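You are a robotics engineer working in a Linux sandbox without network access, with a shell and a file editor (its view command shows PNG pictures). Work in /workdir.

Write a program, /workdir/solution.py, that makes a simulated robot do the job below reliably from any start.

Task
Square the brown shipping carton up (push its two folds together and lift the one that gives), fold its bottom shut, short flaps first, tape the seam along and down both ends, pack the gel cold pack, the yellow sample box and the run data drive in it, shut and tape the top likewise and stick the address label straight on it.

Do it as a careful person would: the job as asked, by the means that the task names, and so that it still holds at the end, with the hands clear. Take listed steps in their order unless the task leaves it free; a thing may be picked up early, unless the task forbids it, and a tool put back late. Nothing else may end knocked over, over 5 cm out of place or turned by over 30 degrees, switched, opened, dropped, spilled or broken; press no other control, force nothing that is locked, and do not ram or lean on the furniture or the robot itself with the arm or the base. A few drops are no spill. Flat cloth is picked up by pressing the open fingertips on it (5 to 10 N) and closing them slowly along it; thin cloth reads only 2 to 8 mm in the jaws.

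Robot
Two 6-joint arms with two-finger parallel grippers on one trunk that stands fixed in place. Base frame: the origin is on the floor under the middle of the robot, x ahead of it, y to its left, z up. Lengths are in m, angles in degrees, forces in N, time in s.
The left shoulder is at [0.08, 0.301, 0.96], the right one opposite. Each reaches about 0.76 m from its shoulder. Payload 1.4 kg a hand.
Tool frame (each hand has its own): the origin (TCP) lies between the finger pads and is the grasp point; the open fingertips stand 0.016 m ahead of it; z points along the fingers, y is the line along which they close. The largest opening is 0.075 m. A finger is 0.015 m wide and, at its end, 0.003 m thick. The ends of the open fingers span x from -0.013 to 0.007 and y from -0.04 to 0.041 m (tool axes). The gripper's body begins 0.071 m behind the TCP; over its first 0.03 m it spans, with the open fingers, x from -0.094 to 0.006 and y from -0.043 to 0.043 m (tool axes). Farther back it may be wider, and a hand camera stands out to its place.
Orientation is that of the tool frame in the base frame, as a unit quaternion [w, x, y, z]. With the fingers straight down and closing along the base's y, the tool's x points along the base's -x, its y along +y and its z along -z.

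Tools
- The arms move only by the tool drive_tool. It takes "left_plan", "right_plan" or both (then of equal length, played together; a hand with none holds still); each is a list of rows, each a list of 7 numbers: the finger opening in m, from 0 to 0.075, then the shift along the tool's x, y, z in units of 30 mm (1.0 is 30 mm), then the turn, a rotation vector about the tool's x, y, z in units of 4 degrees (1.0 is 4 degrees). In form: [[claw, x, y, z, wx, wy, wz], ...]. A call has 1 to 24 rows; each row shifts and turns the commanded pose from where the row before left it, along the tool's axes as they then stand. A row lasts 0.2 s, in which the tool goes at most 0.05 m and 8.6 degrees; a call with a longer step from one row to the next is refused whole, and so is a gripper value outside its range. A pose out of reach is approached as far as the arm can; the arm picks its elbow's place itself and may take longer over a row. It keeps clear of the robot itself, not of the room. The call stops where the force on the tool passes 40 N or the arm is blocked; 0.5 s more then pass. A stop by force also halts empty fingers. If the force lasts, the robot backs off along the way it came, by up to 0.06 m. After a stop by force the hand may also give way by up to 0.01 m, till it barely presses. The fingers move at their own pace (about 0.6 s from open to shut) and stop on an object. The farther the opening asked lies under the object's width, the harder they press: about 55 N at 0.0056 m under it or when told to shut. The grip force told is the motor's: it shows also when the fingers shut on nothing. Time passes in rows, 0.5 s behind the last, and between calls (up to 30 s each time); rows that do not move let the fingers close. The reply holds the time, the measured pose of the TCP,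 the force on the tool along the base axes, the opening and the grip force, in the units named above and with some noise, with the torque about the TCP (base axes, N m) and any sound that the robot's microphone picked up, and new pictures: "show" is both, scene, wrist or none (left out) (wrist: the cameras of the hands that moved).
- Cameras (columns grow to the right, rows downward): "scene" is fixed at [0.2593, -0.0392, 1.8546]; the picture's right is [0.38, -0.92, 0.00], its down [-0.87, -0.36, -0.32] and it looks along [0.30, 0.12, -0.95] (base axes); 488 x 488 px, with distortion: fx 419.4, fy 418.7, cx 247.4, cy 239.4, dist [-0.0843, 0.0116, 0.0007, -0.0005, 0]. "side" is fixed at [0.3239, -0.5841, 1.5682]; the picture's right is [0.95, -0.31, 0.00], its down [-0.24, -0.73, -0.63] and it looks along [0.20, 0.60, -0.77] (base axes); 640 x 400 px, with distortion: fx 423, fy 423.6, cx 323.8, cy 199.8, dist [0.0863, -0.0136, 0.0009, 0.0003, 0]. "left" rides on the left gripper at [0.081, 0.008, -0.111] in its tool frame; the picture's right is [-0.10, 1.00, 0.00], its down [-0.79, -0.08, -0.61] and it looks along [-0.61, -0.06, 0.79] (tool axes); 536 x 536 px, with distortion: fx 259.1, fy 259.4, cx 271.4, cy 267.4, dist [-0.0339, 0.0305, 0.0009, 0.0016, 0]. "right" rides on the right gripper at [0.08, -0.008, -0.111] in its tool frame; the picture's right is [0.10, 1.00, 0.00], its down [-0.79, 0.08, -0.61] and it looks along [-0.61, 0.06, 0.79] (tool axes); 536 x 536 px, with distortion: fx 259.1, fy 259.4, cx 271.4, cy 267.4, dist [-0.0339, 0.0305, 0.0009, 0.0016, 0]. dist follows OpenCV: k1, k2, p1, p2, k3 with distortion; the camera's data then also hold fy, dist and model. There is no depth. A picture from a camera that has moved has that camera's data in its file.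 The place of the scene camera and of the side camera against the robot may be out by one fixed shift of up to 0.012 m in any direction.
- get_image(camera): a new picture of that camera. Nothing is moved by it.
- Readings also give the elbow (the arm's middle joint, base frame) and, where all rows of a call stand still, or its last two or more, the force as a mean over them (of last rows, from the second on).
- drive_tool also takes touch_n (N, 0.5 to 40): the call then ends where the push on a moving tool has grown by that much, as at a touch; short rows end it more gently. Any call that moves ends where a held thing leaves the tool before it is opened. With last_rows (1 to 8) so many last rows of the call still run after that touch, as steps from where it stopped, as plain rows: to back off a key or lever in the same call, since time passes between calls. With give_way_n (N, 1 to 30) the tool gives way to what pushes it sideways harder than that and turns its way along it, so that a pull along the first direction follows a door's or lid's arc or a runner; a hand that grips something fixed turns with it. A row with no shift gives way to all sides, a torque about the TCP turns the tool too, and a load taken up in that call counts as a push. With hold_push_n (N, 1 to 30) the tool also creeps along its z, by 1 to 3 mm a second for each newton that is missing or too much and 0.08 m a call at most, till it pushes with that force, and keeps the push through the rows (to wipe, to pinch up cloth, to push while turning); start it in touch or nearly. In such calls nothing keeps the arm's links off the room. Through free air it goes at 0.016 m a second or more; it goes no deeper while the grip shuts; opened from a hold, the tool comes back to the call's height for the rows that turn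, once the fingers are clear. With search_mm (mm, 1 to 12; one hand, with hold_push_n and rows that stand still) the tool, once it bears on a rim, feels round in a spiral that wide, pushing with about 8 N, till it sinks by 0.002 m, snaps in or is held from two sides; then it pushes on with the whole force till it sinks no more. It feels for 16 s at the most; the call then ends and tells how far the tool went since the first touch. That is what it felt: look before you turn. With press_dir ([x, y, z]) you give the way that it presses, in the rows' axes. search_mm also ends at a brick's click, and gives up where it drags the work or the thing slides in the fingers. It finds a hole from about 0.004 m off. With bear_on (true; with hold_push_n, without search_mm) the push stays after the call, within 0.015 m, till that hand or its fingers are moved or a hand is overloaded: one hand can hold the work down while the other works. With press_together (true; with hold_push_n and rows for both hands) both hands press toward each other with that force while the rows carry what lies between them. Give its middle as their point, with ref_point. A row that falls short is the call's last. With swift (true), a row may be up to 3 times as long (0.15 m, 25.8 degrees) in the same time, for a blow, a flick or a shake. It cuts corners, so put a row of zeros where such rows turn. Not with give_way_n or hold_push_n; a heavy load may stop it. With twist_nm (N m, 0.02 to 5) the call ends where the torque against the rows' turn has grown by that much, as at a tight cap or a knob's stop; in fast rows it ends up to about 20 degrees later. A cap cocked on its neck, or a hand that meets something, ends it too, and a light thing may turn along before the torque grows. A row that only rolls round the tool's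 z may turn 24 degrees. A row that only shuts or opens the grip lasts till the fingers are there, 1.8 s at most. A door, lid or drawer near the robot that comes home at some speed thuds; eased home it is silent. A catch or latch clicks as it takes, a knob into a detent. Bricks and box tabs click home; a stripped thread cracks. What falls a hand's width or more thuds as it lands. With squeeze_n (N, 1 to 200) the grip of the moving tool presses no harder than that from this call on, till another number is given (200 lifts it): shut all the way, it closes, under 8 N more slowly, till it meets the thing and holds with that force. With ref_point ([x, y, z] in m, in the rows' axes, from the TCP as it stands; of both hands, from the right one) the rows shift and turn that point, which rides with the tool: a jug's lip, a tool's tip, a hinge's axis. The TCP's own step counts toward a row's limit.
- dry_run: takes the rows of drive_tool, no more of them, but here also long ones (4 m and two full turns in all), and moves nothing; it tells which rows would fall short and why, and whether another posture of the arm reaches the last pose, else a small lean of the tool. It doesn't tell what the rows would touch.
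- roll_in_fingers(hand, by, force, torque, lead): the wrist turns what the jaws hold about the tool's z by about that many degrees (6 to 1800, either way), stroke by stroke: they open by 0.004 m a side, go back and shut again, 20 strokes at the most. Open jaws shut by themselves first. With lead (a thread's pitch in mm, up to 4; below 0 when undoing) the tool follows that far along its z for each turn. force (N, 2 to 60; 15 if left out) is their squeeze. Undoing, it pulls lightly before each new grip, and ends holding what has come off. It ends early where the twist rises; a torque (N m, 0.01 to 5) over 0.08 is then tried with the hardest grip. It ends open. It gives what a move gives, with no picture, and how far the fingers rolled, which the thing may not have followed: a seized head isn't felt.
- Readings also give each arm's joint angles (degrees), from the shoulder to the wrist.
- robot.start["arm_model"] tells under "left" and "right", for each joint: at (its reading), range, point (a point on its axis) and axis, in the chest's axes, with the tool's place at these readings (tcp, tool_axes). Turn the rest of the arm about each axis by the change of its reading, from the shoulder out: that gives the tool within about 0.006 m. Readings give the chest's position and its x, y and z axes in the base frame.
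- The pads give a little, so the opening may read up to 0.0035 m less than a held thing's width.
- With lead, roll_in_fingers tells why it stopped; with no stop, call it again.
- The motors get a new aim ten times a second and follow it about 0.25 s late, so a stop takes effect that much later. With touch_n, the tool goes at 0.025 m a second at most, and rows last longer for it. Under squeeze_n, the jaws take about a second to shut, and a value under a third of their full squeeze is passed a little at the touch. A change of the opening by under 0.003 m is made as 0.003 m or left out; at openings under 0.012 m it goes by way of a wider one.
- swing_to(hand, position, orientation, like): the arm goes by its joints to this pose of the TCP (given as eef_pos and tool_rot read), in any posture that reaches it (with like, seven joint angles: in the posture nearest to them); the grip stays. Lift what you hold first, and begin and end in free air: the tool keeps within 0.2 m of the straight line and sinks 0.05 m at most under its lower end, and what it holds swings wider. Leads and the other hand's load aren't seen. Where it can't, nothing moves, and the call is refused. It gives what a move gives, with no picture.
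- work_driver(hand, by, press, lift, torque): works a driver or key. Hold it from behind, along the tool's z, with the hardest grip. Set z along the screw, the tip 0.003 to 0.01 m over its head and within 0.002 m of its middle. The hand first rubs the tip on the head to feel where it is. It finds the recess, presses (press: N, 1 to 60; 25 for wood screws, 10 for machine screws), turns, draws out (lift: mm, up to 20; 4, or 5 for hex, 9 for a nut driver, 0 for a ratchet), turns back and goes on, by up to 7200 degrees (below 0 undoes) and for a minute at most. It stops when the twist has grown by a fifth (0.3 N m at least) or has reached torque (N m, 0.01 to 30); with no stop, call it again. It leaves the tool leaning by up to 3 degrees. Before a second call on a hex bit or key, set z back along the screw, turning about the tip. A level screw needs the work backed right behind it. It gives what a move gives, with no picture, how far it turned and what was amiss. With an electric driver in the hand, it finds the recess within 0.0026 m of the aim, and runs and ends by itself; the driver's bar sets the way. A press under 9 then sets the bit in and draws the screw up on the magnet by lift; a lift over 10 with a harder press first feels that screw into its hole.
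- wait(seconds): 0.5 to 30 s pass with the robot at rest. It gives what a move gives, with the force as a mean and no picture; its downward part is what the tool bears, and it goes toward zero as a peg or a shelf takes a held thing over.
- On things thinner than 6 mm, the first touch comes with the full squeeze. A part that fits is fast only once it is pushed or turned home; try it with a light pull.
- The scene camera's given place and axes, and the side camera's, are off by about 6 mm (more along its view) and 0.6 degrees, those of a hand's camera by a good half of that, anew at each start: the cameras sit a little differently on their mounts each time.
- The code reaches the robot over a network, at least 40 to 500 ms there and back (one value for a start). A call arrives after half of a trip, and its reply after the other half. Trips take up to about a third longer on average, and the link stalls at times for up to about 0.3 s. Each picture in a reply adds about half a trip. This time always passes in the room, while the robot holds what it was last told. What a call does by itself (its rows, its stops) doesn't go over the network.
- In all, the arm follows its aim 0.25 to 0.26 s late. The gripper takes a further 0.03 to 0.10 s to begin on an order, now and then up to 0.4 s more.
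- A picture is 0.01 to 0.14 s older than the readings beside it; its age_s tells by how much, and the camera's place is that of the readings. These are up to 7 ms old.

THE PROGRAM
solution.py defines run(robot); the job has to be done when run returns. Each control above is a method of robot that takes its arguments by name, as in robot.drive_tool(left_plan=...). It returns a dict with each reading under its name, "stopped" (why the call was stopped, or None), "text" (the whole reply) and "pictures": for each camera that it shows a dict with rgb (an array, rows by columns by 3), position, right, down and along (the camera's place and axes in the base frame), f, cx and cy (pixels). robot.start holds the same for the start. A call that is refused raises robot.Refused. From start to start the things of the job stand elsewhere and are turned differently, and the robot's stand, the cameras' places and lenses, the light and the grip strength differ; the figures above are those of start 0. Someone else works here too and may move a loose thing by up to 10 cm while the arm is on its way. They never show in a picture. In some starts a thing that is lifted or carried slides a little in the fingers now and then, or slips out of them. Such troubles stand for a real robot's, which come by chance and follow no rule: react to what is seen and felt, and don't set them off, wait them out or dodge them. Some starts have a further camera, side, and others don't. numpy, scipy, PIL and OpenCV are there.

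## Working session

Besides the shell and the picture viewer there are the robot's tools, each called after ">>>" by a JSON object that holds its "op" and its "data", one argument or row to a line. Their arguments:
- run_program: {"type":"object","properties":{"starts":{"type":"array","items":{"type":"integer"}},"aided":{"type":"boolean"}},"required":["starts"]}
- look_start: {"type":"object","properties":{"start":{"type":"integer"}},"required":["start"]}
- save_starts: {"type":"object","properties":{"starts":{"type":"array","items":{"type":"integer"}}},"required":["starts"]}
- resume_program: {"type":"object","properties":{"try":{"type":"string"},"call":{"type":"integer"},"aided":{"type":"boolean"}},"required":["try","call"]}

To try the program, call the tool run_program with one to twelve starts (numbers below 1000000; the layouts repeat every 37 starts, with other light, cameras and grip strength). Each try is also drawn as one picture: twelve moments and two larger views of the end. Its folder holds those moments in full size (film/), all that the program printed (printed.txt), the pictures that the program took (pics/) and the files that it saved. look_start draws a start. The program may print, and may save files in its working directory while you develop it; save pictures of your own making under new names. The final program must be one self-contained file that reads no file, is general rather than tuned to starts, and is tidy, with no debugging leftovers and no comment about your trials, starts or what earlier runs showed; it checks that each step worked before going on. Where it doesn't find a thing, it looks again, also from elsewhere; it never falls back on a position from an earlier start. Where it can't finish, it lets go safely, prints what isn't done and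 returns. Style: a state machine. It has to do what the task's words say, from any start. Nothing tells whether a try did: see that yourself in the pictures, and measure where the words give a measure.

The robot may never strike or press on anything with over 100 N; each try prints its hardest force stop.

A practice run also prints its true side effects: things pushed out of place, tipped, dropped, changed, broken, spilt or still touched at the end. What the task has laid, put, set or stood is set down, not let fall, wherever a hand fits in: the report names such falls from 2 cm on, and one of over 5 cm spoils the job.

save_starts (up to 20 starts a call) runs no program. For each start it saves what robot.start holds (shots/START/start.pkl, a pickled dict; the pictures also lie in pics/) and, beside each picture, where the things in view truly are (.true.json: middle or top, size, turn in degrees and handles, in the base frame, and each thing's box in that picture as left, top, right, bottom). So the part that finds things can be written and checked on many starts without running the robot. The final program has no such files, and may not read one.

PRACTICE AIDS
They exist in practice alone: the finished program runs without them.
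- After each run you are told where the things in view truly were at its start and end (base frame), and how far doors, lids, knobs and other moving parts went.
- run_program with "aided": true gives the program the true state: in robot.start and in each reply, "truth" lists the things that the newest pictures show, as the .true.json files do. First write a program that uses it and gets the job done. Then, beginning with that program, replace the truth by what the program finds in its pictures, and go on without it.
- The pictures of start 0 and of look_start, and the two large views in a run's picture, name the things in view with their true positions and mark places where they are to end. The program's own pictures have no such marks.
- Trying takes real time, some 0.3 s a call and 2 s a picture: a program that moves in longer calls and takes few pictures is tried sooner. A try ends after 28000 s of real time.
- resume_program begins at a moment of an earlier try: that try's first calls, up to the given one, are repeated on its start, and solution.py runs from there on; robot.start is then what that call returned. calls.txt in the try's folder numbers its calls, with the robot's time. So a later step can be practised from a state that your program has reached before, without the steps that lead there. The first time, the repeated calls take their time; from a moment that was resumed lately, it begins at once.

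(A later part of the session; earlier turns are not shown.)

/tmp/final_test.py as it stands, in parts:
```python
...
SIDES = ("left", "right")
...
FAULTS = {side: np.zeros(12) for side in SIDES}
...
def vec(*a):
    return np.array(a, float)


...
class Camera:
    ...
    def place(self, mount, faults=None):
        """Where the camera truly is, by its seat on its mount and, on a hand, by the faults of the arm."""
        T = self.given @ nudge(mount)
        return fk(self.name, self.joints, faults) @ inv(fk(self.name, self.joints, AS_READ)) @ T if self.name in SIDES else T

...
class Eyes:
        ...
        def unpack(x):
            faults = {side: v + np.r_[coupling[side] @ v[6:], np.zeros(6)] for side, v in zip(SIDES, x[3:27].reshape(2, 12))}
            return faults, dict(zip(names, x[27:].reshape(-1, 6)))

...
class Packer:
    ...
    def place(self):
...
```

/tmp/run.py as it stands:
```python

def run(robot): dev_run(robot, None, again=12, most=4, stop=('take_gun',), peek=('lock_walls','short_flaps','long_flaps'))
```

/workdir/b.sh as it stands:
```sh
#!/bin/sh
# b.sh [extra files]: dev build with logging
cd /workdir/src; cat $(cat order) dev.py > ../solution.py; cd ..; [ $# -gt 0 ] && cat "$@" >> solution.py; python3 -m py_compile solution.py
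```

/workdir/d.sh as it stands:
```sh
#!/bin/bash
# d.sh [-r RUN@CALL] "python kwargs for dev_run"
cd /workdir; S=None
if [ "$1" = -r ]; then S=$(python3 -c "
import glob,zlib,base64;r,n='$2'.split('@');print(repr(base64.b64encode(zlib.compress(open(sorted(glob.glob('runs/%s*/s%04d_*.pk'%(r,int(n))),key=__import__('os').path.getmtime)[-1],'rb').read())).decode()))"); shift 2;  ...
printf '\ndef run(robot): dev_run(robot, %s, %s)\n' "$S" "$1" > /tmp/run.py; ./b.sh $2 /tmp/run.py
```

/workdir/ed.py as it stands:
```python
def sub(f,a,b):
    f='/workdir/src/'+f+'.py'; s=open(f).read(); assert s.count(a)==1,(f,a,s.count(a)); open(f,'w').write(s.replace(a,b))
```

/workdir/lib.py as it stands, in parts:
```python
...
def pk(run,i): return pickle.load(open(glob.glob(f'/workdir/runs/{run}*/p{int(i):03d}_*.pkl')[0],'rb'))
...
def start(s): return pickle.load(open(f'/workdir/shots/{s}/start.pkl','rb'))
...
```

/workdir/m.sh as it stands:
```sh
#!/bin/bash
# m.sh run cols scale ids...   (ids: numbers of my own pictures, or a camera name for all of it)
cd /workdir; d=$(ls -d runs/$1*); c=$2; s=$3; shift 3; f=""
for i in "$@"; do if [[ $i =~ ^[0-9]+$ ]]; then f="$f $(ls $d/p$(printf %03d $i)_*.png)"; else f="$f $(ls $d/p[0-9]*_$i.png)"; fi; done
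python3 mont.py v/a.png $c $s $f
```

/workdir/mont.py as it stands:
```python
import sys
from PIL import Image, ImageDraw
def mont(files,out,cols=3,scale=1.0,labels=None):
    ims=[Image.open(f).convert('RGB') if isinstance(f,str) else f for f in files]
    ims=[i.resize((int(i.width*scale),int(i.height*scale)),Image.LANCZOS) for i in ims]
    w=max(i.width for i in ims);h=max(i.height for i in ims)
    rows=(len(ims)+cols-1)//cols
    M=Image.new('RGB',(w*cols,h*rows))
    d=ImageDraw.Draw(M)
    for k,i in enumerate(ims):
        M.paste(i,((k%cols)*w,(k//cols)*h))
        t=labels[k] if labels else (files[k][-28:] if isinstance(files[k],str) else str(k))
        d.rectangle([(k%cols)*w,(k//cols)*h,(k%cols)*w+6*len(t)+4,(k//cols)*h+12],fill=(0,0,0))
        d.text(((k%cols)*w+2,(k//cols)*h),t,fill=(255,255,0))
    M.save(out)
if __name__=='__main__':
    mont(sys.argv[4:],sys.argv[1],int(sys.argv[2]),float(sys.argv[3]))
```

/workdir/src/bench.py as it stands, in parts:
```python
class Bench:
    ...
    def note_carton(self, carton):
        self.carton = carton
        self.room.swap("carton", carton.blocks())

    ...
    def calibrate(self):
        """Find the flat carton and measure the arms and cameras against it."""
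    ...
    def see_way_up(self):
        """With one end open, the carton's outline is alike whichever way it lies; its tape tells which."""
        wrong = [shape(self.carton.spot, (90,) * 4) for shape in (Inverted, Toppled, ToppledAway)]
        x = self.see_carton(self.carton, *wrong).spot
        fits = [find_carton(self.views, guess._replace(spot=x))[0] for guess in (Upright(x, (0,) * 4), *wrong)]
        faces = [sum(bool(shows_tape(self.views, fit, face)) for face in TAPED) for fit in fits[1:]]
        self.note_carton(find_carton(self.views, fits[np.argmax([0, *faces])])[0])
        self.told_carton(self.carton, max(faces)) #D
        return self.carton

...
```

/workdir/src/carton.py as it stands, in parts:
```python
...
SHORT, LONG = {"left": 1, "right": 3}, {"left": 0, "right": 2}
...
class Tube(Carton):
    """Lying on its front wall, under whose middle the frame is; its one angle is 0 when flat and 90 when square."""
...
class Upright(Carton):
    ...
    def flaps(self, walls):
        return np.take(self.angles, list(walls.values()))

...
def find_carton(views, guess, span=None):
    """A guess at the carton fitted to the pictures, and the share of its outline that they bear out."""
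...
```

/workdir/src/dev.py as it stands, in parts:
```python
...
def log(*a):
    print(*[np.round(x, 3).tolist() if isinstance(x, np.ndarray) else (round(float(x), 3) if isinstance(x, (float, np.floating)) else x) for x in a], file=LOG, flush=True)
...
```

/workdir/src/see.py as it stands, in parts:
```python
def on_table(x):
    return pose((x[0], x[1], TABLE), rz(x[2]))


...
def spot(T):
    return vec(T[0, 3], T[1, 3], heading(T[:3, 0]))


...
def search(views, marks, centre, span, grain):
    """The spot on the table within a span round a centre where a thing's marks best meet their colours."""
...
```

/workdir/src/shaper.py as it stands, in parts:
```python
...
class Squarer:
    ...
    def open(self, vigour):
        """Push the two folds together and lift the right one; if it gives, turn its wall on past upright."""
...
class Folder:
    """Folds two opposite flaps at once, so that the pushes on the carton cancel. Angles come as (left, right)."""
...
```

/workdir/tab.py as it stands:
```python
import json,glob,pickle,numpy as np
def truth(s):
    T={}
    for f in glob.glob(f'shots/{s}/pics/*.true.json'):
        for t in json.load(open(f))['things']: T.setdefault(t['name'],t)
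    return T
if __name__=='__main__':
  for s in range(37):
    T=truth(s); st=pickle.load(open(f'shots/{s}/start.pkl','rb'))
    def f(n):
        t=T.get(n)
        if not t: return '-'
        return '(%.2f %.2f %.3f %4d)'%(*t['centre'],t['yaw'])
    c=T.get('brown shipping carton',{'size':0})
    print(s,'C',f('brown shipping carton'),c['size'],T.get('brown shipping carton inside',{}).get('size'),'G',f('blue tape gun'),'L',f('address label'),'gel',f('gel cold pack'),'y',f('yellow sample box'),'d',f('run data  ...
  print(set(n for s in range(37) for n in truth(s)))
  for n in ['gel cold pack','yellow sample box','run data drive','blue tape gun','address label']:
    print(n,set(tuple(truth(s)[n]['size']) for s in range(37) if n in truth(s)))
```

```bash
cd /workdir && cat > /tmp/e.py <<'E'
from ed import sub
sub('bench','''            if not shifted and self.eyes.calibrate(views + after, carton):
                self.note_carton(find_carton(views + after, Tube(spot(carton), (2,)), vec(0.05, 0.05, 8))[0])
''','''            carton = None if shifted else self.eyes.calibrate(views + after, carton)
            if carton is not None:
                self.note_carton(find_carton(views + after, Tube(spot(carton), (2,)))[0])
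''')
sub('eyes','''from pictures of the flat carton."""''','''from pictures of the flat carton.
        Gives its frame, or None if the pictures don't agree."""''')
sub('eyes','''        if share > 0.78:
            faults, self.mount = unpack(x)
            FAULTS.update(faults)
            for view in views:
                view.T = view.place(self.mount[view.name])
        self.last = x, share; log('calibration', share, x[:3], *FAULTS.values()) #D
        return share > 0.78
''','''        self.last = x, share; log('calibration', share, x[:3], *unpack(x)[0].values()) #D
        if share < 0.78:
            return None
        faults, self.mount = unpack(x)
        FAULTS.update(faults)
        for view in views:
            view.T = view.place(self.mount[view.name])
        return on_table(x)
''')
E
PYTHONPATH=. python3 /tmp/e.py; cat > src/x1.py <<'E'
_props = Folder.props
def props(box, walls, side):
    hold = SIDES[int(1e4 * DEV['job'].arms.robot.start['pictures']['scene']['position'][0]) % 2]
    if walls is LONG and box.flaps(LONG).max() < 20: return side == hold
    if walls is SHORT and box.LEGS and 20 < box.flaps(SHORT).min() and box.flaps(SHORT).max() < 55: return side != hold
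    return _props(box, walls, side)
Folder.props = staticmethod(props)
E
grep -h '^calibration' runs/*/log.txt | awk '{print $2}' | sort -n | head -12 | tr '\n' ' '; ./d.sh "again=12, most=4, stop=('take_gun',), peek=('short_flaps','long_flaps')" src/x1.py
```

```text
0.812 0.846 0.851 0.86 0.867 0.867 0.869 0.869 0.87 0.873 0.876 0.877 
```

>>> {"op": "run_program", "data": {
  "starts": [266,273,274],
  "aided": true
}}

```text
start 266: the program ran to its end; ended at 565 s after 394 calls; force stops 0; side effects: none; picture: runs/104_start266/film.png
truly, at the start (base frame, m): brown shipping carton middle [0.466, 0.107, 0.742], turned -107.0 degrees; gel cold pack middle [0.536, 0.487, 0.757], turned 127.0 degrees; brown shipping carton inside top [0.424, 0.12, 0.828], turned -107.0 degrees; yellow sample box middle [0.456, 0.441, 0.765], turned 123.0 degrees; run data drive middle [0.376, 0.395, 0.754], turned 119.0 degrees; address label middle [0.391, -0.421, 0.821], turned -88.0 degrees; label feeder middle [0.417, -0.42, 0.782], turned -88.0 degrees; packing tool board middle [0.443, -0.344, 0.742], turned -88.0 degrees; blue tape gun middle [0.429, -0.265, 0.774], turned 12.0 degrees; brown shipping carton right wall middle [0.407, -0.09, 0.745], turned to 2.0 degrees (shut 90.0, open 0.0); brown shipping carton right bottom flap middle [0.321, -0.063, 0.745], turned to -0.0 degrees (shut 90.0, open 0.0); outgoing goods board middle [0.456, 0.441, 0.742], turned 120.0 degrees; brown shipping carton back wall middle [0.417, -0.056, 0.752], turned to 178.0 degrees (shut 90.0, open 0.0); brown shipping carton back bottom flap middle [0.327, -0.029, 0.752], turned to 0.0 degrees (shut 90.0, open 0.0); brown shipping carton back top flap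 middle [0.507, -0.083, 0.752], turned to 0.0 degrees (shut 90.0, open 0.0)
truly, at the end (base frame, m): brown shipping carton middle [0.361, -0.127, 0.876], turned -24.0 degrees; gel cold pack middle [0.536, 0.487, 0.757], turned 127.0 degrees; yellow sample box middle [0.456, 0.441, 0.765], turned 123.0 degrees; run data drive middle [0.376, 0.395, 0.754], turned 119.0 degrees; address label middle [0.391, -0.421, 0.821], turned -88.0 degrees; brown shipping carton front bottom flap middle [0.374, -0.097, 0.955], turned to 50.1 degrees (shut 90.0, open 0.0); brown shipping carton left bottom flap middle [0.325, -0.017, 0.92], turned to 93.9 degrees (shut 90.0, open 0.0); brown shipping carton left wall middle [0.285, 0.001, 0.876], turned to 89.3 degrees (shut 90.0, open 0.0); brown shipping carton back bottom flap middle [0.419, 0.0, 0.955], turned to 50.3 degrees (shut 90.0, open 0.0); brown shipping carton right bottom flap middle [0.469, -0.08, 0.921], turned to 93.4 degrees (shut 90.0, open 0.0); brown shipping carton front top flap middle [0.361, -0.127, 0.783], turned to 0.5 degrees (shut 90.0, open 0.0); brown shipping carton right wall middle [0.509, -0.097, 0.876], turned to 89.3 degrees (shut 90.0, open 0.0); brown shipping carton back wall middle [0.433, 0.031, 0.876], turned to 90.7 degrees (shut 90.0, open 0.0); brown shipping carton left top flap middle [0.285, 0.001, 0.787], turned to 0.0 degrees (shut 90.0, open 0.0); blue tape gun middle [0.429, -0.265, 0.774], turned 12.0 degrees; brown shipping carton right top flap middle [0.508, -0.097, 0.787], turned to 0.4 degrees (shut 90.0, open 0.0)
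truly, parts that move: brown shipping carton right wall turns from 90 (shut) to 0 (open) degrees: 2 at the start, 2 to 135 on the way, 89.3 at the end; brown shipping carton right bottom flap turns from 90 (shut) to 0 (open) degrees: -0 at the start, -0 to 157.1 on the way, 93.4 at the end; brown shipping carton back wall turns from 90 (shut) to 0 (open) degrees: 178 at the start, 45 to 178 on the way, 90.7 at the end; brown shipping carton back bottom flap turns from 90 (shut) to 0 (open) degrees: 0 at the start, -22.9 to 90.4 on the way, 50.3 at the end; brown shipping carton back top flap turns from 90 (shut) to 0 (open) degrees: 0 at the start, -0.2 to 8.5 on the way, 2 at the end; brown shipping carton front bottom flap turns from 90 (shut) to 0 (open) degrees: 0 at the start, -3.8 to 90.4 on the way, 50.1 at the end; brown shipping carton left bottom flap turns from 90 (shut) to 0 (open) degrees: 0 at the start, 0 to 157 on the way, 93.9 at the end; brown shipping carton left wall turns from 90 (shut) to 0 (open) degrees: 2 at the start, 2 to 135 on the way, 89.3 at the end

start 273: the program ran to its end; ended at 644 s after 422 calls; force stops 0; side effects: none; picture: runs/104_start273/film.png
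truly, at the start (base frame, m): brown shipping carton middle [0.39, 0.223, 0.742], turned -66.0 degrees; gel cold pack middle [0.412, 0.591, 0.757], turned 136.0 degrees; brown shipping carton inside top [0.349, 0.205, 0.828], turned -66.0 degrees; yellow sample box middle [0.341, 0.533, 0.765], turned 132.0 degrees; run data drive middle [0.27, 0.474, 0.754], turned 129.0 degrees; address label middle [0.406, -0.328, 0.821], turned -83.0 degrees; brown shipping carton back bottom flap middle [0.373, 0.029, 0.752], turned to 0.0 degrees (shut 90.0, open 0.0); brown shipping carton front bottom flap middle [0.304, 0.185, 0.742], turned to 0.0 degrees (shut 90.0, open 0.0); brown shipping carton left bottom flap middle [0.293, 0.218, 0.749], turned to 0.0 degrees (shut 90.0, open 0.0); outgoing goods board middle [0.341, 0.533, 0.742], turned 129.0 degrees; brown shipping carton back wall middle [0.459, 0.068, 0.752], turned to 178.0 degrees (shut 90.0, open 0.0); brown shipping carton left wall middle [0.376, 0.255, 0.749], turned to 2.0 degrees (shut 90.0, open 0.0); blue tape gun middle [0.43, -0.17, 0.774], turned 17.0 degrees; brown shipping carton back top flap middle [0.545, 0.106, 0.752], turned to 0.0 degrees (shut 90.0, open 0.0); brown shipping carton right top flap middle [0.555, 0.072, 0.745], turned to -0.0 degrees (shut 90.0, open 0.0); brown shipping carton front top flap middle [0.476, 0.261, 0.742], turned to 0.0 degrees (shut 90.0, open 0.0)
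truly, at the end (base frame, m): brown shipping carton middle [0.344, -0.045, 0.876], turned -25.0 degrees; gel cold pack middle [0.412, 0.591, 0.757], turned 136.0 degrees; yellow sample box middle [0.341, 0.533, 0.765], turned 132.0 degrees; run data drive middle [0.27, 0.474, 0.754], turned 129.0 degrees; address label middle [0.406, -0.328, 0.821], turned -83.0 degrees; brown shipping carton left bottom flap middle [0.311, 0.064, 0.923], turned to 90.9 degrees (shut 90.0, open 0.0); brown shipping carton left wall middle [0.272, 0.083, 0.876], turned to 87.8 degrees (shut 90.0, open 0.0); brown shipping carton back bottom flap middle [0.408, 0.08, 0.955], turned to 49.4 degrees (shut 90.0, open 0.0); brown shipping carton back wall middle [0.422, 0.11, 0.876], turned to 92.2 degrees (shut 90.0, open 0.0); brown shipping carton front bottom flap middle [0.358, -0.015, 0.955], turned to 50.3 degrees (shut 90.0, open 0.0); brown shipping carton left top flap middle [0.272, 0.083, 0.787], turned to 0.0 degrees (shut 90.0, open 0.0); brown shipping carton right bottom flap middle [0.455, 0.001, 0.921], turned to 92.7 degrees (shut 90.0, open 0.0); brown shipping carton back top flap middle [0.421, 0.109, 0.783], turned to 2.2 degrees (shut 90.0, open 0.0); brown shipping carton front top flap middle [0.344, -0.045, 0.783], turned to 0.8 degrees (shut 90.0, open 0.0); brown shipping carton right wall middle [0.494, -0.018, 0.876], turned to 87.8 degrees (shut 90.0, open 0.0); blue tape gun middle [0.43, -0.17, 0.774], turned 17.0 degrees
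truly, parts that move: brown shipping carton back bottom flap turns from 90 (shut) to 0 (open) degrees: 0 at the start, -8.3 to 87.7 on the way, 49.4 at the end; brown shipping carton front bottom flap turns from 90 (shut) to 0 (open) degrees: 0 at the start, 0 to 87.8 on the way, 50.3 at the end; brown shipping carton left bottom flap turns from 90 (shut) to 0 (open) degrees: 0 at the start, 0 to 151.4 on the way, 90.9 at the end; brown shipping carton back wall turns from 90 (shut) to 0 (open) degrees: 178 at the start, 45 to 178 on the way, 92.2 at the end; brown shipping carton left wall turns from 90 (shut) to 0 (open) degrees: 2 at the start, 2 to 135 on the way, 87.8 at the end; brown shipping carton back top flap turns from 90 (shut) to 0 (open) degrees: 0 at the start, -0.7 to 3 on the way, 2.2 at the end; brown shipping carton right top flap turns from 90 (shut) to 0 (open) degrees: -0 at the start, -0 to 0.8 on the way, 0.8 at the end; brown shipping carton front top flap turns from 90 (shut) to 0 (open) degrees: 0 at the start, -0.3 to 4.6 on the way, 0.8 at the end

start 274: the program ran to its end; ended at 662 s after 405 calls; force stops 0; side effects: none; picture: runs/104_start274/film.png
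truly, at the start (base frame, m): brown shipping carton middle [0.516, 0.061, 0.742], turned -77.0 degrees; gel cold pack middle [0.528, 0.516, 0.757], turned -168.0 degrees; brown shipping carton inside top [0.473, 0.051, 0.828], turned -77.0 degrees; yellow sample box middle [0.537, 0.425, 0.765], turned -171.0 degrees; run data drive middle [0.546, 0.333, 0.754], turned -175.0 degrees; address label middle [0.501, -0.457, 0.821], turned -87.0 degrees; brown shipping carton front bottom flap middle [0.425, 0.04, 0.742], turned to 0.0 degrees (shut 90.0, open 0.0); brown shipping carton left bottom flap middle [0.421, 0.075, 0.749], turned to 0.0 degrees (shut 90.0, open 0.0); brown shipping carton back bottom flap middle [0.463, -0.125, 0.752], turned to 0.0 degrees (shut 90.0, open 0.0); brown shipping carton right bottom flap middle [0.475, -0.159, 0.745], turned to -0.0 degrees (shut 90.0, open 0.0); brown shipping carton left wall middle [0.508, 0.096, 0.749], turned to 2.0 degrees (shut 90.0, open 0.0); brown shipping carton back wall middle [0.554, -0.104, 0.752], turned to 178.0 degrees (shut 90.0, open 0.0); outgoing goods board middle [0.537, 0.425, 0.742], turned -174.0 degrees; brown shipping carton left top flap middle [0.596, 0.116, 0.749], turned to 0.0 degrees (shut 90.0, open 0.0); brown shipping carton front top flap middle [0.608, 0.083, 0.742], turned to 0.0 degrees (shut 90.0, open 0.0); blue tape gun middle [0.535, -0.301, 0.774], turned 13.0 degrees
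truly, at the end (base frame, m): brown shipping carton middle [0.395, -0.103, 0.876], turned -34.0 degrees; gel cold pack middle [0.528, 0.516, 0.757], turned -168.0 degrees; brown shipping carton inside top [0.443, -0.031, 0.921], turned -34.0 degrees; yellow sample box middle [0.537, 0.425, 0.765], turned -171.0 degrees; run data drive middle [0.546, 0.333, 0.754], turned -175.0 degrees; address label middle [0.501, -0.457, 0.821], turned -87.0 degrees; brown shipping carton left bottom flap middle [0.38, 0.01, 0.922], turned to 92.0 degrees (shut 90.0, open 0.0); brown shipping carton left wall middle [0.345, 0.035, 0.876], turned to 87.7 degrees (shut 90.0, open 0.0); brown shipping carton front bottom flap middle [0.414, -0.076, 0.955], turned to 50.2 degrees (shut 90.0, open 0.0); brown shipping carton back bottom flap middle [0.496, 0.037, 0.97], turned to 1.5 degrees (shut 90.0, open 0.0); brown shipping carton left top flap middle [0.345, 0.035, 0.787], turned to -0.1 degrees (shut 90.0, open 0.0); brown shipping carton back wall middle [0.497, 0.038, 0.876], turned to 92.3 degrees (shut 90.0, open 0.0); brown shipping carton right bottom flap middle [0.512, -0.075, 0.923], turned to 90.0 degrees (shut 90.0, open 0.0); brown shipping carton front top flap middle [0.396, -0.102, 0.783], turned to 2.2 degrees (shut 90.0, open 0.0); brown shipping carton back top flap middle [0.496, 0.037, 0.783], turned to 1.2 degrees (shut 90.0, open 0.0); brown shipping carton right wall middle [0.548, -0.1, 0.876], turned to 87.7 degrees (shut 90.0, open 0.0)
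truly, parts that move: brown shipping carton front bottom flap turns from 90 (shut) to 0 (open) degrees: 0 at the start, -0.2 to 90.3 on the way, 50.2 at the end; brown shipping carton left bottom flap turns from 90 (shut) to 0 (open) degrees: 0 at the start, 0 to 156.3 on the way, 92 at the end; brown shipping carton back bottom flap turns from 90 (shut) to 0 (open) degrees: 0 at the start, -8.6 to 14 on the way, 1.5 at the end; brown shipping carton right bottom flap turns from 90 (shut) to 0 (open) degrees: -0 at the start, -0 to 151.7 on the way, 90 at the end; brown shipping carton left wall turns from 90 (shut) to 0 (open) degrees: 2 at the start, 2 to 125.7 on the way, 87.7 at the end; brown shipping carton back wall turns from 90 (shut) to 0 (open) degrees: 178 at the start, 45 to 178 on the way, 92.3 at the end; brown shipping carton left top flap turns from 90 (shut) to 0 (open) degrees: 0 at the start, -0.1 to 0 on the way, -0.1 at the end; brown shipping carton front top flap turns from 90 (shut) to 0 (open) degrees: 0 at the start, -0.4 to 6 on the way, 2.2 at the end
```

```bash
cd /workdir; for s in 266 273 274; do echo == $s; sed -n '/STATE short_flaps/,$p' runs/104_start$s/log.txt | grep -E 'STATE|SEE|reached|!!|rating fold' | sed 's/tilt 90 //; s/ t \[.*//; s/\.0,/,/g; s/Inverted //; s/sim.*//' | cut -c1-150; done
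```

```text
== 266
STATE short_flaps #142 
rating fold the flaps 3.0
reached [0, 168.99]
SEE p70 [0.393, -0.001, -9.187] [-4, 36, -1, 84.0] 0.77 sk -3 | in [0.39, -0.005, 0.921, -8.0] wall 88 b [34, 81, -1, -5]
STATE short_flaps #168 
rating fold the flaps 3.0
reached [163.291, 0.0]
SEE p79 [0.396, 0.009, -8.853] [-4, 100, -0, 67.0] 0.87 sk -2 | in [0.394, 0.008, 0.921, -8.0] wall 88 b [96, 68, -1, -5]
STATE long_flaps #193 
SEE p90 [0.401, -0.023, 59.384] [-3, 100, 0, 77.0] 0.82 sk -2 | in [0.395, -0.024, 0.921, 60.0] wall 88 b [93, 68, -1, -5]
rating fold the flaps 1.0
reached [40.534, 0.0]
SEE p99 [0.393, -0.034, 59.281] [2, 97, -0, 79.0] 0.88 sk 0 | in [0.388, -0.034, 0.921, 60.0] wall 89 b [88, 70, 0, 2]
!! standing left [2.464, 98.257, -0.299, 77.743]
!! standing right [2.464, 98.257, -0.299, 77.743]
STATE short_flaps #251 
SEE p110 [0.362, -0.008, 29.335] [3, 91, 1, 69.0] 0.79 sk -1 | in [0.358, -0.009, 0.921, 30.0] wall 88 b [88, 70, 0, 2]
rating fold the flaps 1.208
reached [157.581, 159.856]
SEE p119 [0.362, -0.009, 29.361] [2, 93, 1, 81.0] 0.8 sk -1 | in [0.358, -0.009, 0.921, 30.0] wall 88 b [94, 94, 0, 2]
STATE long_flaps #294 
SEE p130 [0.38, -0.045, 58.513] [2, 94, -1, 95.0] 0.83 sk -1 | in [0.375, -0.046, 0.921, 59.0] wall 88 b [94, 94, 0, 2]
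rating fold the flaps 1.0
reached [89.696, 0.0]
SEE p139 [0.372, -0.054, 62.256] [50, 91, 1, 95.0] 0.82 sk -2 | in [0.365, -0.055, 0.921, 62.0] wall 88 b [94, 93, 1, 50]
!! standing right [50.264, 91.733, 1.155, 95.49]
STATE long_flaps #348 
SEE p150 [0.39, -0.052, 64.717] [50, 89, 2, 95.0] 0.82 sk -2 | in [0.384, -0.054, 0.921, 65.0] wall 88 b [94, 93, 1, 50]
rating fold the flaps 1.0
reached [0, 89.779]
SEE p159 [0.4, -0.046, 65.514] [51, 79, 50, 94.0] 0.85 sk -1 | in [0.393, -0.051, 0.921, 66.0] wall 89 b [94, 93, 50, 50]
STATE long_flaps #394 
STATE take_gun #394 
== 273
STATE short_flaps #144 
rating fold the flaps 1.035
reached [0, 167.69]
SEE p70 [0.454, 0.053, 25.167] [4, 32, 0, 100.0] 0.74 sk -1 | in [0.45, 0.055, 0.921, 25.0] wall 88 b [33, 80, 0, 1]
STATE short_flaps #170 
rating fold the flaps 3.0
reached [163.797, 0.0]
SEE p79 [0.446, 0.075, 25.461] [2, 99, 1, 100.0] 0.75 sk -1 | in [0.444, 0.077, 0.921, 25.0] wall 88 b [82, 68, 0, 1]
STATE long_flaps #196 
SEE p90 [0.412, 0.085, 75.513] [2, 96, 3, 100.0] 0.66 sk -1 | in [0.407, 0.086, 0.921, 75.0] wall 88 b [82, 68, 0, 1]
SEE p101 [0.411, 0.089, 74.711] [2, 93, 4, 100.0] 0.61 sk -2 | in [0.408, 0.089, 0.921, 74.0] wall 88 b [82, 68, 0, 1]
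SEE p101 [0.411, 0.089, 74.69] [2, 93, 4, 100.0] 0.62 sk -2 | in [0.408, 0.089, 0.921, 74.0] wall 88 b [82, 68, 0, 1]
SEE p112 [0.41, 0.092, 73.653] [3, 91, 4, 100.0] 0.63 sk -2 | in [0.407, 0.091, 0.921, 73.0] wall 88 b [82, 68, 0, 0]
SEE p112 [0.41, 0.092, 73.646] [3, 92, 4, 100.0] 0.63 sk -2 | in [0.407, 0.091, 0.921, 73.0] wall 88 b [82, 68, 0, 0]
rating fold the flaps 1.0
reached [23.243, 0.0]
SEE p121 [0.406, 0.089, 73.209] [6, 89, -0, 99.0] 0.65 sk 1 | in [0.406, 0.086, 0.921, 73.0] wall 90 b [82, 69, 0, 1]
!! standing left [5.439, 89.998, 0.62, 99.074]
!! standing right [6.003, 88.443, 0.091, 98.641]
STATE short_flaps #298 
SEE p132 [0.382, 0.092, 36.664] [3, 87, 2, 96.0] 0.76 sk -2 | in [0.379, 0.094, 0.921, 36.0] wall 88 b [82, 69, 0, 1]
rating fold the flaps 1.048
reached [153.529, 157.49]
SEE p141 [0.383, 0.092, 36.328] [3, 89, 2, 93.0] 0.76 sk -2 | in [0.379, 0.094, 0.921, 36.0] wall 88 b [91, 93, 0, 1]
STATE long_flaps #341 
SEE p152 [0.382, 0.036, 63.593] [3, 89, 1, 93.0] 0.77 sk -1 | in [0.378, 0.038, 0.921, 64.0] wall 88 b [91, 93, 0, 1]
rating fold the flaps 1.0
reached [87.176, 0.0]
SEE p161 [0.382, 0.034, 63.767] [50, 87, 3, 93.0] 0.73 sk -2 | in [0.377, 0.034, 0.921, 63.0] wall 88 b [91, 93, 0, 50]
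!! standing right [49.624, 87.941, 2.976, 92.974]
STATE long_flaps #391 
rating fold the flaps 1.0
reached [0, 87.983]
SEE p170 [0.384, 0.032, 66.387] [50, 83, 51, 93.0] 0.78 sk -2 | in [0.377, 0.034, 0.921, 63.0] wall 88 b [91, 93, 50, 49]
STATE long_flaps #422 
STATE take_gun #422 
== 274
STATE short_flaps #145 
rating fold the flaps 3.0
reached [171.008, 0.0]
SEE p70 [0.441, 0.028, 16.994] [2, 43, 2, 36.0] 0.8 sk -1 | in [0.437, 0.032, 0.921, 17.0] wall 88 b [77, 34, 0, 1]
STATE short_flaps #172 
rating fold the flaps 2.309
reached [0, 162.128]
SEE p79 [0.448, 0.001, 15.995] [2, 105, 1, 44.0] 0.76 sk -1 | in [0.444, 0.005, 0.921, 15.0] wall 88 b [61, 82, 0, 0]
STATE long_flaps #197 
SEE p90 [0.451, -0.034, 60.045] [3, 105, 0, 98.0] 0.8 sk -2 | in [0.445, -0.033, 0.921, 60.0] wall 88 b [62, 82, 0, 0]
rating fold the flaps 1.0
reached [0, 22.621]
SEE p99 [0.447, -0.044, 58.522] [2, 104, 1, 98.0] 0.82 sk 1 | in [0.444, -0.045, 0.921, 59.0] wall 90 b [63, 82, 1, 0]
!! standing left [2.112, 103.673, 0.956, 97.602]
!! standing right [2.112, 103.673, 0.956, 97.602]
STATE short_flaps #252 
SEE p110 [0.42, -0.036, 25.886] [2, 101, 3, 95.0] 0.74 sk -2 | in [0.415, -0.034, 0.921, 26.0] wall 88 b [63, 82, 1, 0]
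rating fold the flaps 0.538
reached [157.314, 157.42]
SEE p119 [0.42, -0.037, 26.03] [1, 94, 3, 93.0] 0.78 sk -2 | in [0.415, -0.035, 0.921, 26.0] wall 88 b [97, 97, 1, 0]
STATE long_flaps #297 
SEE p130 [0.442, -0.043, 58.842] [2, 89, -0, 93.0] 0.82 sk -1 | in [0.436, -0.042, 0.921, 59.0] wall 88 b [92, 91, 1, 0]
rating fold the flaps 1.0
reached [0, 88.893]
SEE p139 [0.446, -0.041, 58.868] [2, 90, 51, 93.0] 0.86 sk -1 | in [0.441, -0.039, 0.921, 59.0] wall 88 b [92, 90, 51, 0]
STATE long_flaps #342 
rating fold the flaps 1.0
reached [87.723, 0.0]
SEE p148 [0.427, -0.063, 58.038] [4, 88, 50, 93.0] 0.81 sk -1 | in [0.421, -0.063, 0.921, 59.0] wall 88 b [92, 90, 50, 2]
!! standing left [3.516, 88.354, 50.005, 92.703]
STATE long_flaps #372 
rating fold the flaps 1.0
reached [23.281, 0.0]
SEE p157 [0.449, -0.032, 56.113] [4, 83, 50, 92.0] 0.82 sk -1 | in [0.443, -0.031, 0.921, 56.0] wall 88 b [92, 90, 50, 2]
STATE long_flaps #405 
```

```bash
cd /workdir && sed -n '/STATE long_flaps #342/,$p' runs/104_start274/log.txt | sed 's/ t \[.*//; s/\.0,/,/g; s/\.0\]/]/g; s/Inverted //; s/sim.*//' | cut -c1-170 | head -42; ./m.sh 104_start274 3 0.8 141 144 153
```

```text
STATE long_flaps #342 
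station [0.45, -0.04, 60] 0.95
rating fold the flaps 1.0
glance carton p143 0.876 0.883
   [10, 57] l [80, -6, 115] [-3, -0, -1] r [-94, 1, 26] [3, -0, -1]
   [21, 61] l [66, -4, 120] [-4, 0, -2] r [-95, 2, 23] [3, 0, 0]
   [21, 64] l [66, -8, 112] [-6, -0, -3] r [-97, 2, 22] [4, -0, -0]
   [27, 64] l [61, -5, 110] [-7, -1, -3] r [-102, 2, 21] [7, -0, -1]
   [28, 67] l [61, -5, 104] [-10, -2, -5] r [-102, 2, 21] [8, -0, -0]
   [33, 68] l [57, -4, 103] [-12, -1, -5] r [-106, 3, 21] [10, 0, 0]
   [35, 69] l [57, -5, 98] [-14, -2, -6] r [-107, 2, 21] [11, 1, 1]
   [36, 71] l [55, -5, 98] [-15, -1, -7] r [-108, 3, 21] [11, 1, 2]
   [38, 71] l [53, -4, 98] [-15, -1, -7] r [-110, 4, 20] [12, 1, 2]
   [42, 72] l [49, -4, 98] [-14, -0, -7] r [-115, 6, 19] [13, 1, 2]
   [46, 74] l [48, -9, 92] [-14, 0, -7] r [-118, 10, 20] [12, 1, 4]
   [56, 75] l [54, -9, 73] [-14, 1, -6] r [-118, 11, 27] [13, 0, 3]
   [75, 81] l [61, -14, 53] [-13, 0, -6] r [-114, 14, 31] [13, -1, 2]
   [86, 89] l [64, -14, 52] [-12, -4, -12] r [-111, 14, 30] [15, -1, -0]
   [88, 90] l [65, -13, 51] [-12, -4, -18] r [-110, 14, 31] [15, -1, 1]
   folded l [65, -13, 50] [-12, -4, -17] r [-110, 14, 31] [15, -1, 1] p144 in [0.429, -0.057, 0.921, 52] tilt 90 wall 88 b [92, 90, 50, 5]
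reached [87.723, 0]
SEE p148 [0.427, -0.063, 58.038] [4, 88, 50, 93] 0.81 sk -1 | in [0.421, -0.063, 0.921, 59] tilt 90 wall 88 b [92, 90, 50, 2]
!! standing left [3.516, 88.354, 50.005, 92.703]
STATE long_flaps #372 
station [0.44, -0.06, 57] 0.874
rating fold the flaps 1.0
glance carton p152 0.867 0.875
   [10, 56] l [80, -8, 116] [-3, 0, -1] r [-90, 2, 29] [6, -1, -4]
   [16, 59] l [72, -7, 116] [-5, -0, -2] r [-89, 4, 26] [7, -1, -2]
   [16, 61] l [70, -8, 118] [-7, -0, -3] r [-89, 4, 26] [8, -1, -2]
   [19, 61] l [68, -8, 117] [-9, 0, -4] r [-90, 4, 25] [10, -1, -2]
   [21, 62] l [66, -9, 115] [-11, 0, -6] r [-90, 4, 26] [12, -1, -3]
   [24, 63] l [63, -8, 112] [-14, -0, -7] r [-90, 4, 25] [14, -2, -3]
   [23, 65] l [63, -8, 113] [-14, 1, -7] r [-90, 4, 26] [16, -2, -3]
   [24, 64] l [63, -8, 113] [-14, 2, -7] r [-90, 4, 26] [18, -2, -3]
   [23, 64] l [63, -8, 113] [-14, 1, -7] r [-90, 4, 26] [19, -2, -3]
   [23, 64] l [63, -8, 113] [-14, 2, -7] r [-90, 3, 25] [19, -2, -3]
   [23, 64] l [63, -8, 113] [-14, 1, -7] r [-89, 4, 25] [19, -2, -3]
   [23, 64] l [63, -8, 113] [-14, 1, -7] r [-89, 4, 25] [18, -2, -3]
   [23, 64] l [63, -8, 114] [-14, 1, -7] r [-89, 4, 25] [18, -2, -3]
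   [23, 64] l [63, -8, 114] [-14, 1, -7] r [-89, 4, 25] [18, -2, -3]
   [23, 64] l [63, -8, 114] [-14, 1, -7] r [-89, 4, 25] [18, -2, -3]
```

View /workdir/v/a.png

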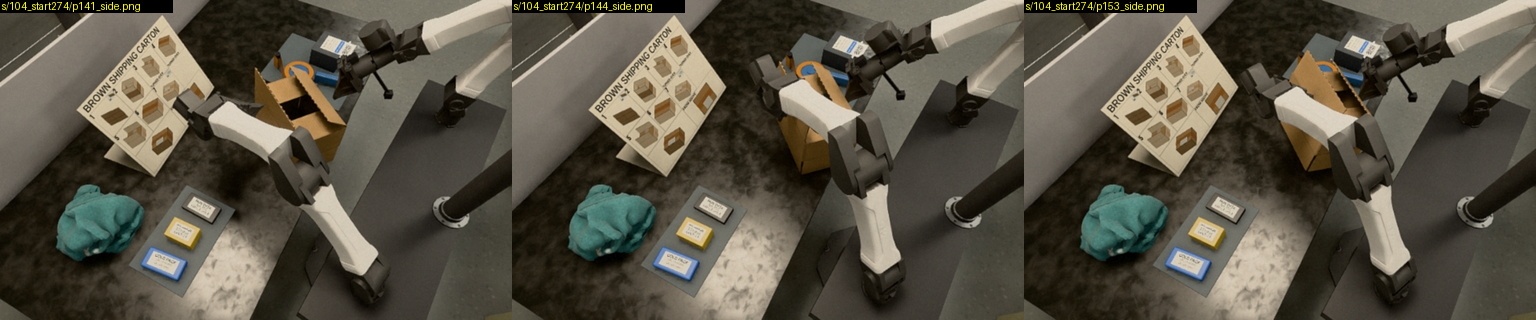

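```bash
cd /workdir && cat > /tmp/t.py <<'E'
from lib import *
for i in (119,130,135,139,143,144,148,152,153,157):
    d=pk('104_start274',i); T=d['T']; print(i,[(n[:9],T[n]['now'],d['n']-d['fresh'][n]) for n in ('left bottom flap','right bottom flap','front bottom flap','back bottom flap','back wall','back top flap','front top flap')])
print(T['back bottom flap']); print(T['right bottom flap']); print(T['back wall'])
E
./p /tmp/t.py; ./m.sh 104_start274 3 1 151 154 155
```

```text
119 [('left bott', 97.0, 0), ('right bot', 97.1, 0), ('front bot', 0.9, 0), ('back bott', 0.1, 0), ('back wall', 92.3, 0), ('back top ', 1.3, 17), ('front top', 0.7, 0)]
130 [('left bott', 92.1, 0), ('right bot', 91.2, 0), ('front bot', 0.9, 0), ('back bott', 0.1, 0), ('back wall', 92.3, 0), ('back top ', 1.1, 0), ('front top', 0.7, 0)]
135 [('left bott', 92.1, 0), ('right bot', 90.4, 0), ('front bot', 90.3, 0), ('back bott', 0.1, 0), ('back wall', 92.2, 0), ('back top ', 2.9, 0), ('front top', 0.4, 0)]
139 [('left bott', 92.1, 0), ('right bot', 90.3, 0), ('front bot', 50.7, 0), ('back bott', 0.1, 0), ('back wall', 91.9, 0), ('back top ', 2.2, 0), ('front top', 0.5, 0)]
143 [('left bott', 92.1, 0), ('right bot', 90.3, 0), ('front bot', 50.7, 0), ('back bott', 0.1, 0), ('back wall', 91.9, 0), ('back top ', 2.2, 0), ('front top', 0.5, 0)]
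144 [('left bott', 92.1, 0), ('right bot', 90.2, 0), ('front bot', 50.4, 0), ('back bott', 5.3, 0), ('back wall', 92.3, 0), ('back top ', 3.3, 0), ('front top', -0.2, 0)]
148 [('left bott', 92.0, 0), ('right bot', 90.1, 0), ('front bot', 50.3, 0), ('back bott', 1.5, 0), ('back wall', 92.3, 0), ('back top ', 1.3, 0), ('front top', 1.0, 0)]
152 [('left bott', 92.0, 0), ('right bot', 90.1, 0), ('front bot', 50.3, 0), ('back bott', 1.5, 0), ('back wall', 92.3, 0), ('back top ', 1.3, 0), ('front top', 1.0, 0)]
153 [('left bott', 92.0, 0), ('right bot', 90.0, 0), ('front bot', 50.2, 0), ('back bott', 14.0, 0), ('back wall', 92.3, 0), ('back top ', 1.3, 0), ('front top', 3.2, 0)]
157 [('left bott', 92.0, 0), ('right bot', 90.0, 0), ('front bot', 50.2, 0), ('back bott', 1.5, 0), ('back wall', 92.3, 0), ('back top ', 1.2, 0), ('front top', 2.2, 0)]
{'name': 'brown shipping carton back bottom flap', 'centre': [0.496, 0.037, 0.97], 'handles': [[0.528, 0.014, 1.005]], 'moves': 'turns', 'axis': [0.83, -0.55, 0.0], 'pivot': [0.497, 0.038, 0.927], 'now': 1.5, 'shut_open': [90.0, 0.0]}
{'name': 'brown shipping carton right bottom flap', 'centre': [0.512, -0.075, 0.923], 'handles': [[0.468, -0.077, 0.923]], 'moves': 'turns', 'axis': [-0.59, -0.81, 0.0], 'pivot': [0.547, -0.1, 0.923], 'now': 90.0, 'shut_open': [90.0, 0.0]}
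{'name': 'brown shipping carton back wall', 'centre': [0.497, 0.038, 0.876], 'moves': 'turns', 'axis': [0.0, 0.0, 1.0], 'pivot': [0.596, -0.031, 0.876], 'now': 92.3, 'shut_open': [90.0, 0.0]}
```

View /workdir/v/a.png

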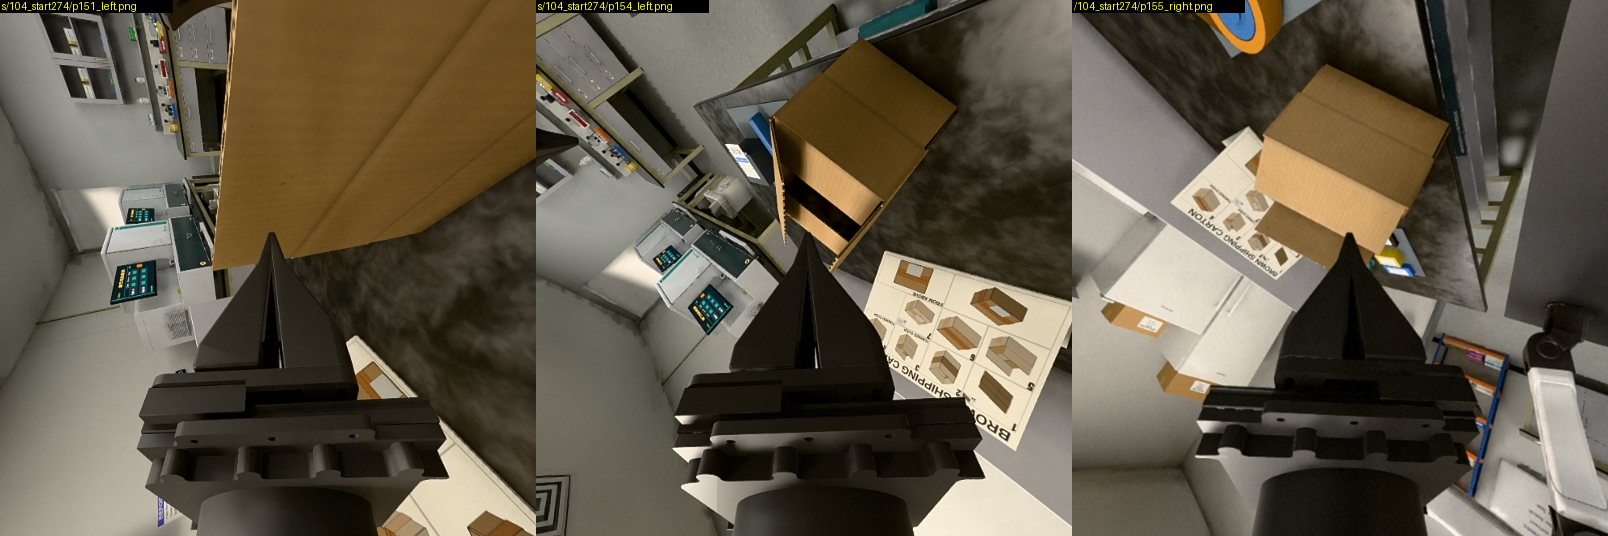

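```bash
cd /workdir && cat > /tmp/t.py <<'E'
import glob,re
from collections import Counter
ok=Counter(); trig=[]
for f in sorted(glob.glob('runs/*/log.txt')):
    r=f.split('/')[1]
    if r<'060': continue
    st=None; last=None; reached=None; seen=None
    for l in open(f):
        if l.startswith('STATE'): st=l.split()[1]
        if l.startswith('reached'):
            reached=l.strip()
            if seen and r<'104':
                a=[seen[k] for k in ((0,2) if st=='long_flaps' else (1,3))]
                if max(min(a),0)<40 and max(a)>max(min(a),0)+20: trig.append((r[:3]+r[9:],st[:4],a,last[1]))
        m=re.match(r'SEE p(\d+) (Inverted|Upright) \[.*?\] (\[.*?\]).*wall (\d+)(.*)',l)
        if m:
            k=re.search((' b ' if m[2]=='Inverted' else ' t ')+r'(\[.*?\])',m[5]); now=(int(m[4]),eval(k[1]) if k else None); seen=eval(m[3])
            if reached and st=='long_flaps' and now[1] and None not in now[1] and last[1]:
                if min(now[1][2:])<36 and r<'104': print(r,m[1],m[2][0],last,'->',now,reached)
                else: ok[last[0],*last[1][:2]]+=1
            reached=None; last=now
print(sum(ok.values())); print(sorted([(k,v) for k,v in ok.items() if k[0]==88 and None not in k and max(k[1:])<94])); print(len(trig),trig)
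E
python3 /tmp/t.py
```

```text
060_start1 85 I (88, [93, 92, 0, 0]) -> (88, [93, 92, 7, 42]) reached [87.797, 87.542]
060_start2 85 I (92, [91, 90, 0, 0]) -> (88, [91, 90, 4, 38]) reached [86.963, 89.142]
066_start4 108 I (88, [90, 92, -1, -1]) -> (88, [90, 92, 28, 3]) reached [88.85, 91.447]Traceback (most recent call last):
  File "/tmp/t.py", line 18, in <module>
    if reached and st=='long_flaps' and now[1] and None not in now[1] and last[1]:
                                                                          ~~~~^^^
TypeError: 'NoneType' object is not subscriptable
```

```bash
cd /workdir && sed -i 's/last=None/last=(0,None)/' /tmp/t.py && python3 /tmp/t.py | sed 's/\.0\b//g'
```

```text
060_start1 85 I (88, [93, 92, 0, 0]) -> (88, [93, 92, 7, 42]) reached [87.797, 87.542]
060_start2 85 I (92, [91, 90, 0, 0]) -> (88, [91, 90, 4, 38]) reached [86.963, 89.142]
066_start4 108 I (88, [90, 92, -1, -1]) -> (88, [90, 92, 28, 3]) reached [88.85, 91.447]
080_start85 228 U (88, [93, 75, 0, 0]) -> (88, [92, 75, 8, 2]) reached [19.083, 6.139]
087_start153 215 U (88, [76, 91, 0, 0]) -> (88, [76, 91, -8, 8]) reached [79.185, 62.901]
087_start166 69 I (88, [88, 84, -1, -1]) -> (88, [88, 88, 35, 42]) reached [71.368, 61.736]
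091_start178 79 I (89, [0, 0, 0, 1]) -> (88, [89, 89, 0, 1]) reached [157.763, 157.882]
095_start185 247 U (88, [76, 85, 1, 1]) -> (89, [76, 85, 2, 10]) reached [12.948, 30.694]
095_start185 323 U (89, [76, 86, 1, 10]) -> (89, [76, 86, 2, 12]) reached [13.972, 26.131]
095_start203 69 I (88, [35, 34, 0, 1]) -> (88, [89, 91, 0, 0]) reached [158.252, 159.195]
095_start208 216 U (88, [89, 92, 0, 0]) -> (88, [89, 92, 2, 3]) reached [94.543, 91.412]
095_start208 232 U (88, [89, 92, 2, 3]) -> (88, [89, 92, 2, 5]) reached [52.374, 13.094]
095_start208 240 U (88, [89, 92, 2, 5]) -> (88, [89, 92, 4, 5]) reached [49.474, 18.288]
095_start208 248 U (88, [89, 92, 4, 5]) -> (88, [89, 92, 6, 5]) reached [47.429, 15.805]
095_start208 256 U (88, [89, 92, 6, 5]) -> (88, [89, 92, 9, 5]) reached [47.875, 12.542]
095_start208 264 U (88, [89, 92, 9, 5]) -> (88, [89, 92, 41, 16]) reached [92.743, 89.859]
140
[((88, 62, 82), 1), ((88, 82, 68), 1), ((88, 85, 90), 1), ((88, 85, 93), 1), ((88, 86, 88), 1), ((88, 86, 90), 2), ((88, 86, 92), 1), ((88, 86, 93), 1), ((88, 87, 87), 4), ((88, 87, 88), 3), ((88, 87, 89), 2), ((88, 87, 90), 2), ((88, 87, 91), 1), ((88, 87, 92), 2), ((88, 88, 85), 1), ((88, 88, 87), 2), ((88, 88, 88), 1), ((88, 88, 89), 1), ((88, 88, 90), 1), ((88, 88, 91), 3), ((88, 88, 92), 1), ((88, 89, 84), 1), ((88, 89, 85), 1), ((88, 89, 87), 2), ((88, 89, 89), 2), ((88, 89, 90), 2), ((88, 89, 91), 3), ((88, 89, 92), 6), ((88, 89, 93), 1), ((88, 90, 88), 1), ((88, 90, 89), 4), ((88, 90, 90), 4), ((88, 90, 91), 4), ((88, 90, 92), 5), ((88, 91, 83), 1), ((88, 91, 89), 1), ((88, 91, 90), 1), ((88, 91, 91), 1), ((88, 91, 92), 1), ((88, 91, 93), 4), ((88, 92, 84), 1), ((88, 92, 87), 1), ((88, 92, 88), 1), ((88, 92, 89), 2), ((88, 92, 90), 2), ((88, 92, 91), 2), ((88, 92, 92), 1), ((88, 92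, 93), 2), ((88, 93, 68), 1), ((88, 93, 85), 1), ((88, 93, 86), 1), ((88, 93, 90), 1), ((88, 93, 91), 1), ((88, 93, 92), 1)]
12 [('095208', 'long', [62, 5], [89, 92, 2, 3]), ('095208', 'long', [59, 6], [89, 92, 2, 5]), ('095208', 'long', [57, 6], [89, 92, 4, 5]), ('095208', 'long', [57, 6], [89, 92, 6, 5]), ('095208', 'long', [61, 6], [89, 92, 9, 5]), ('095208', 'long', [43, 17], [89, 92, 41, 16]), ('101222', 'shor', [31, 95], [87, 88, 0, 1]), ('101245', 'shor', [66, 8], [66, 92, 0, 0]), ('101245', 'shor', [68, 7], [68, 94, 0, 0]), ('101245', 'shor', [69, 7], [70, 94, 0, 0]), ('101245', 'shor', [70, 9], [82, 93, 0, 0]), ('101245', 'shor', [72, 7], [73, 94, 0, 0])]
```

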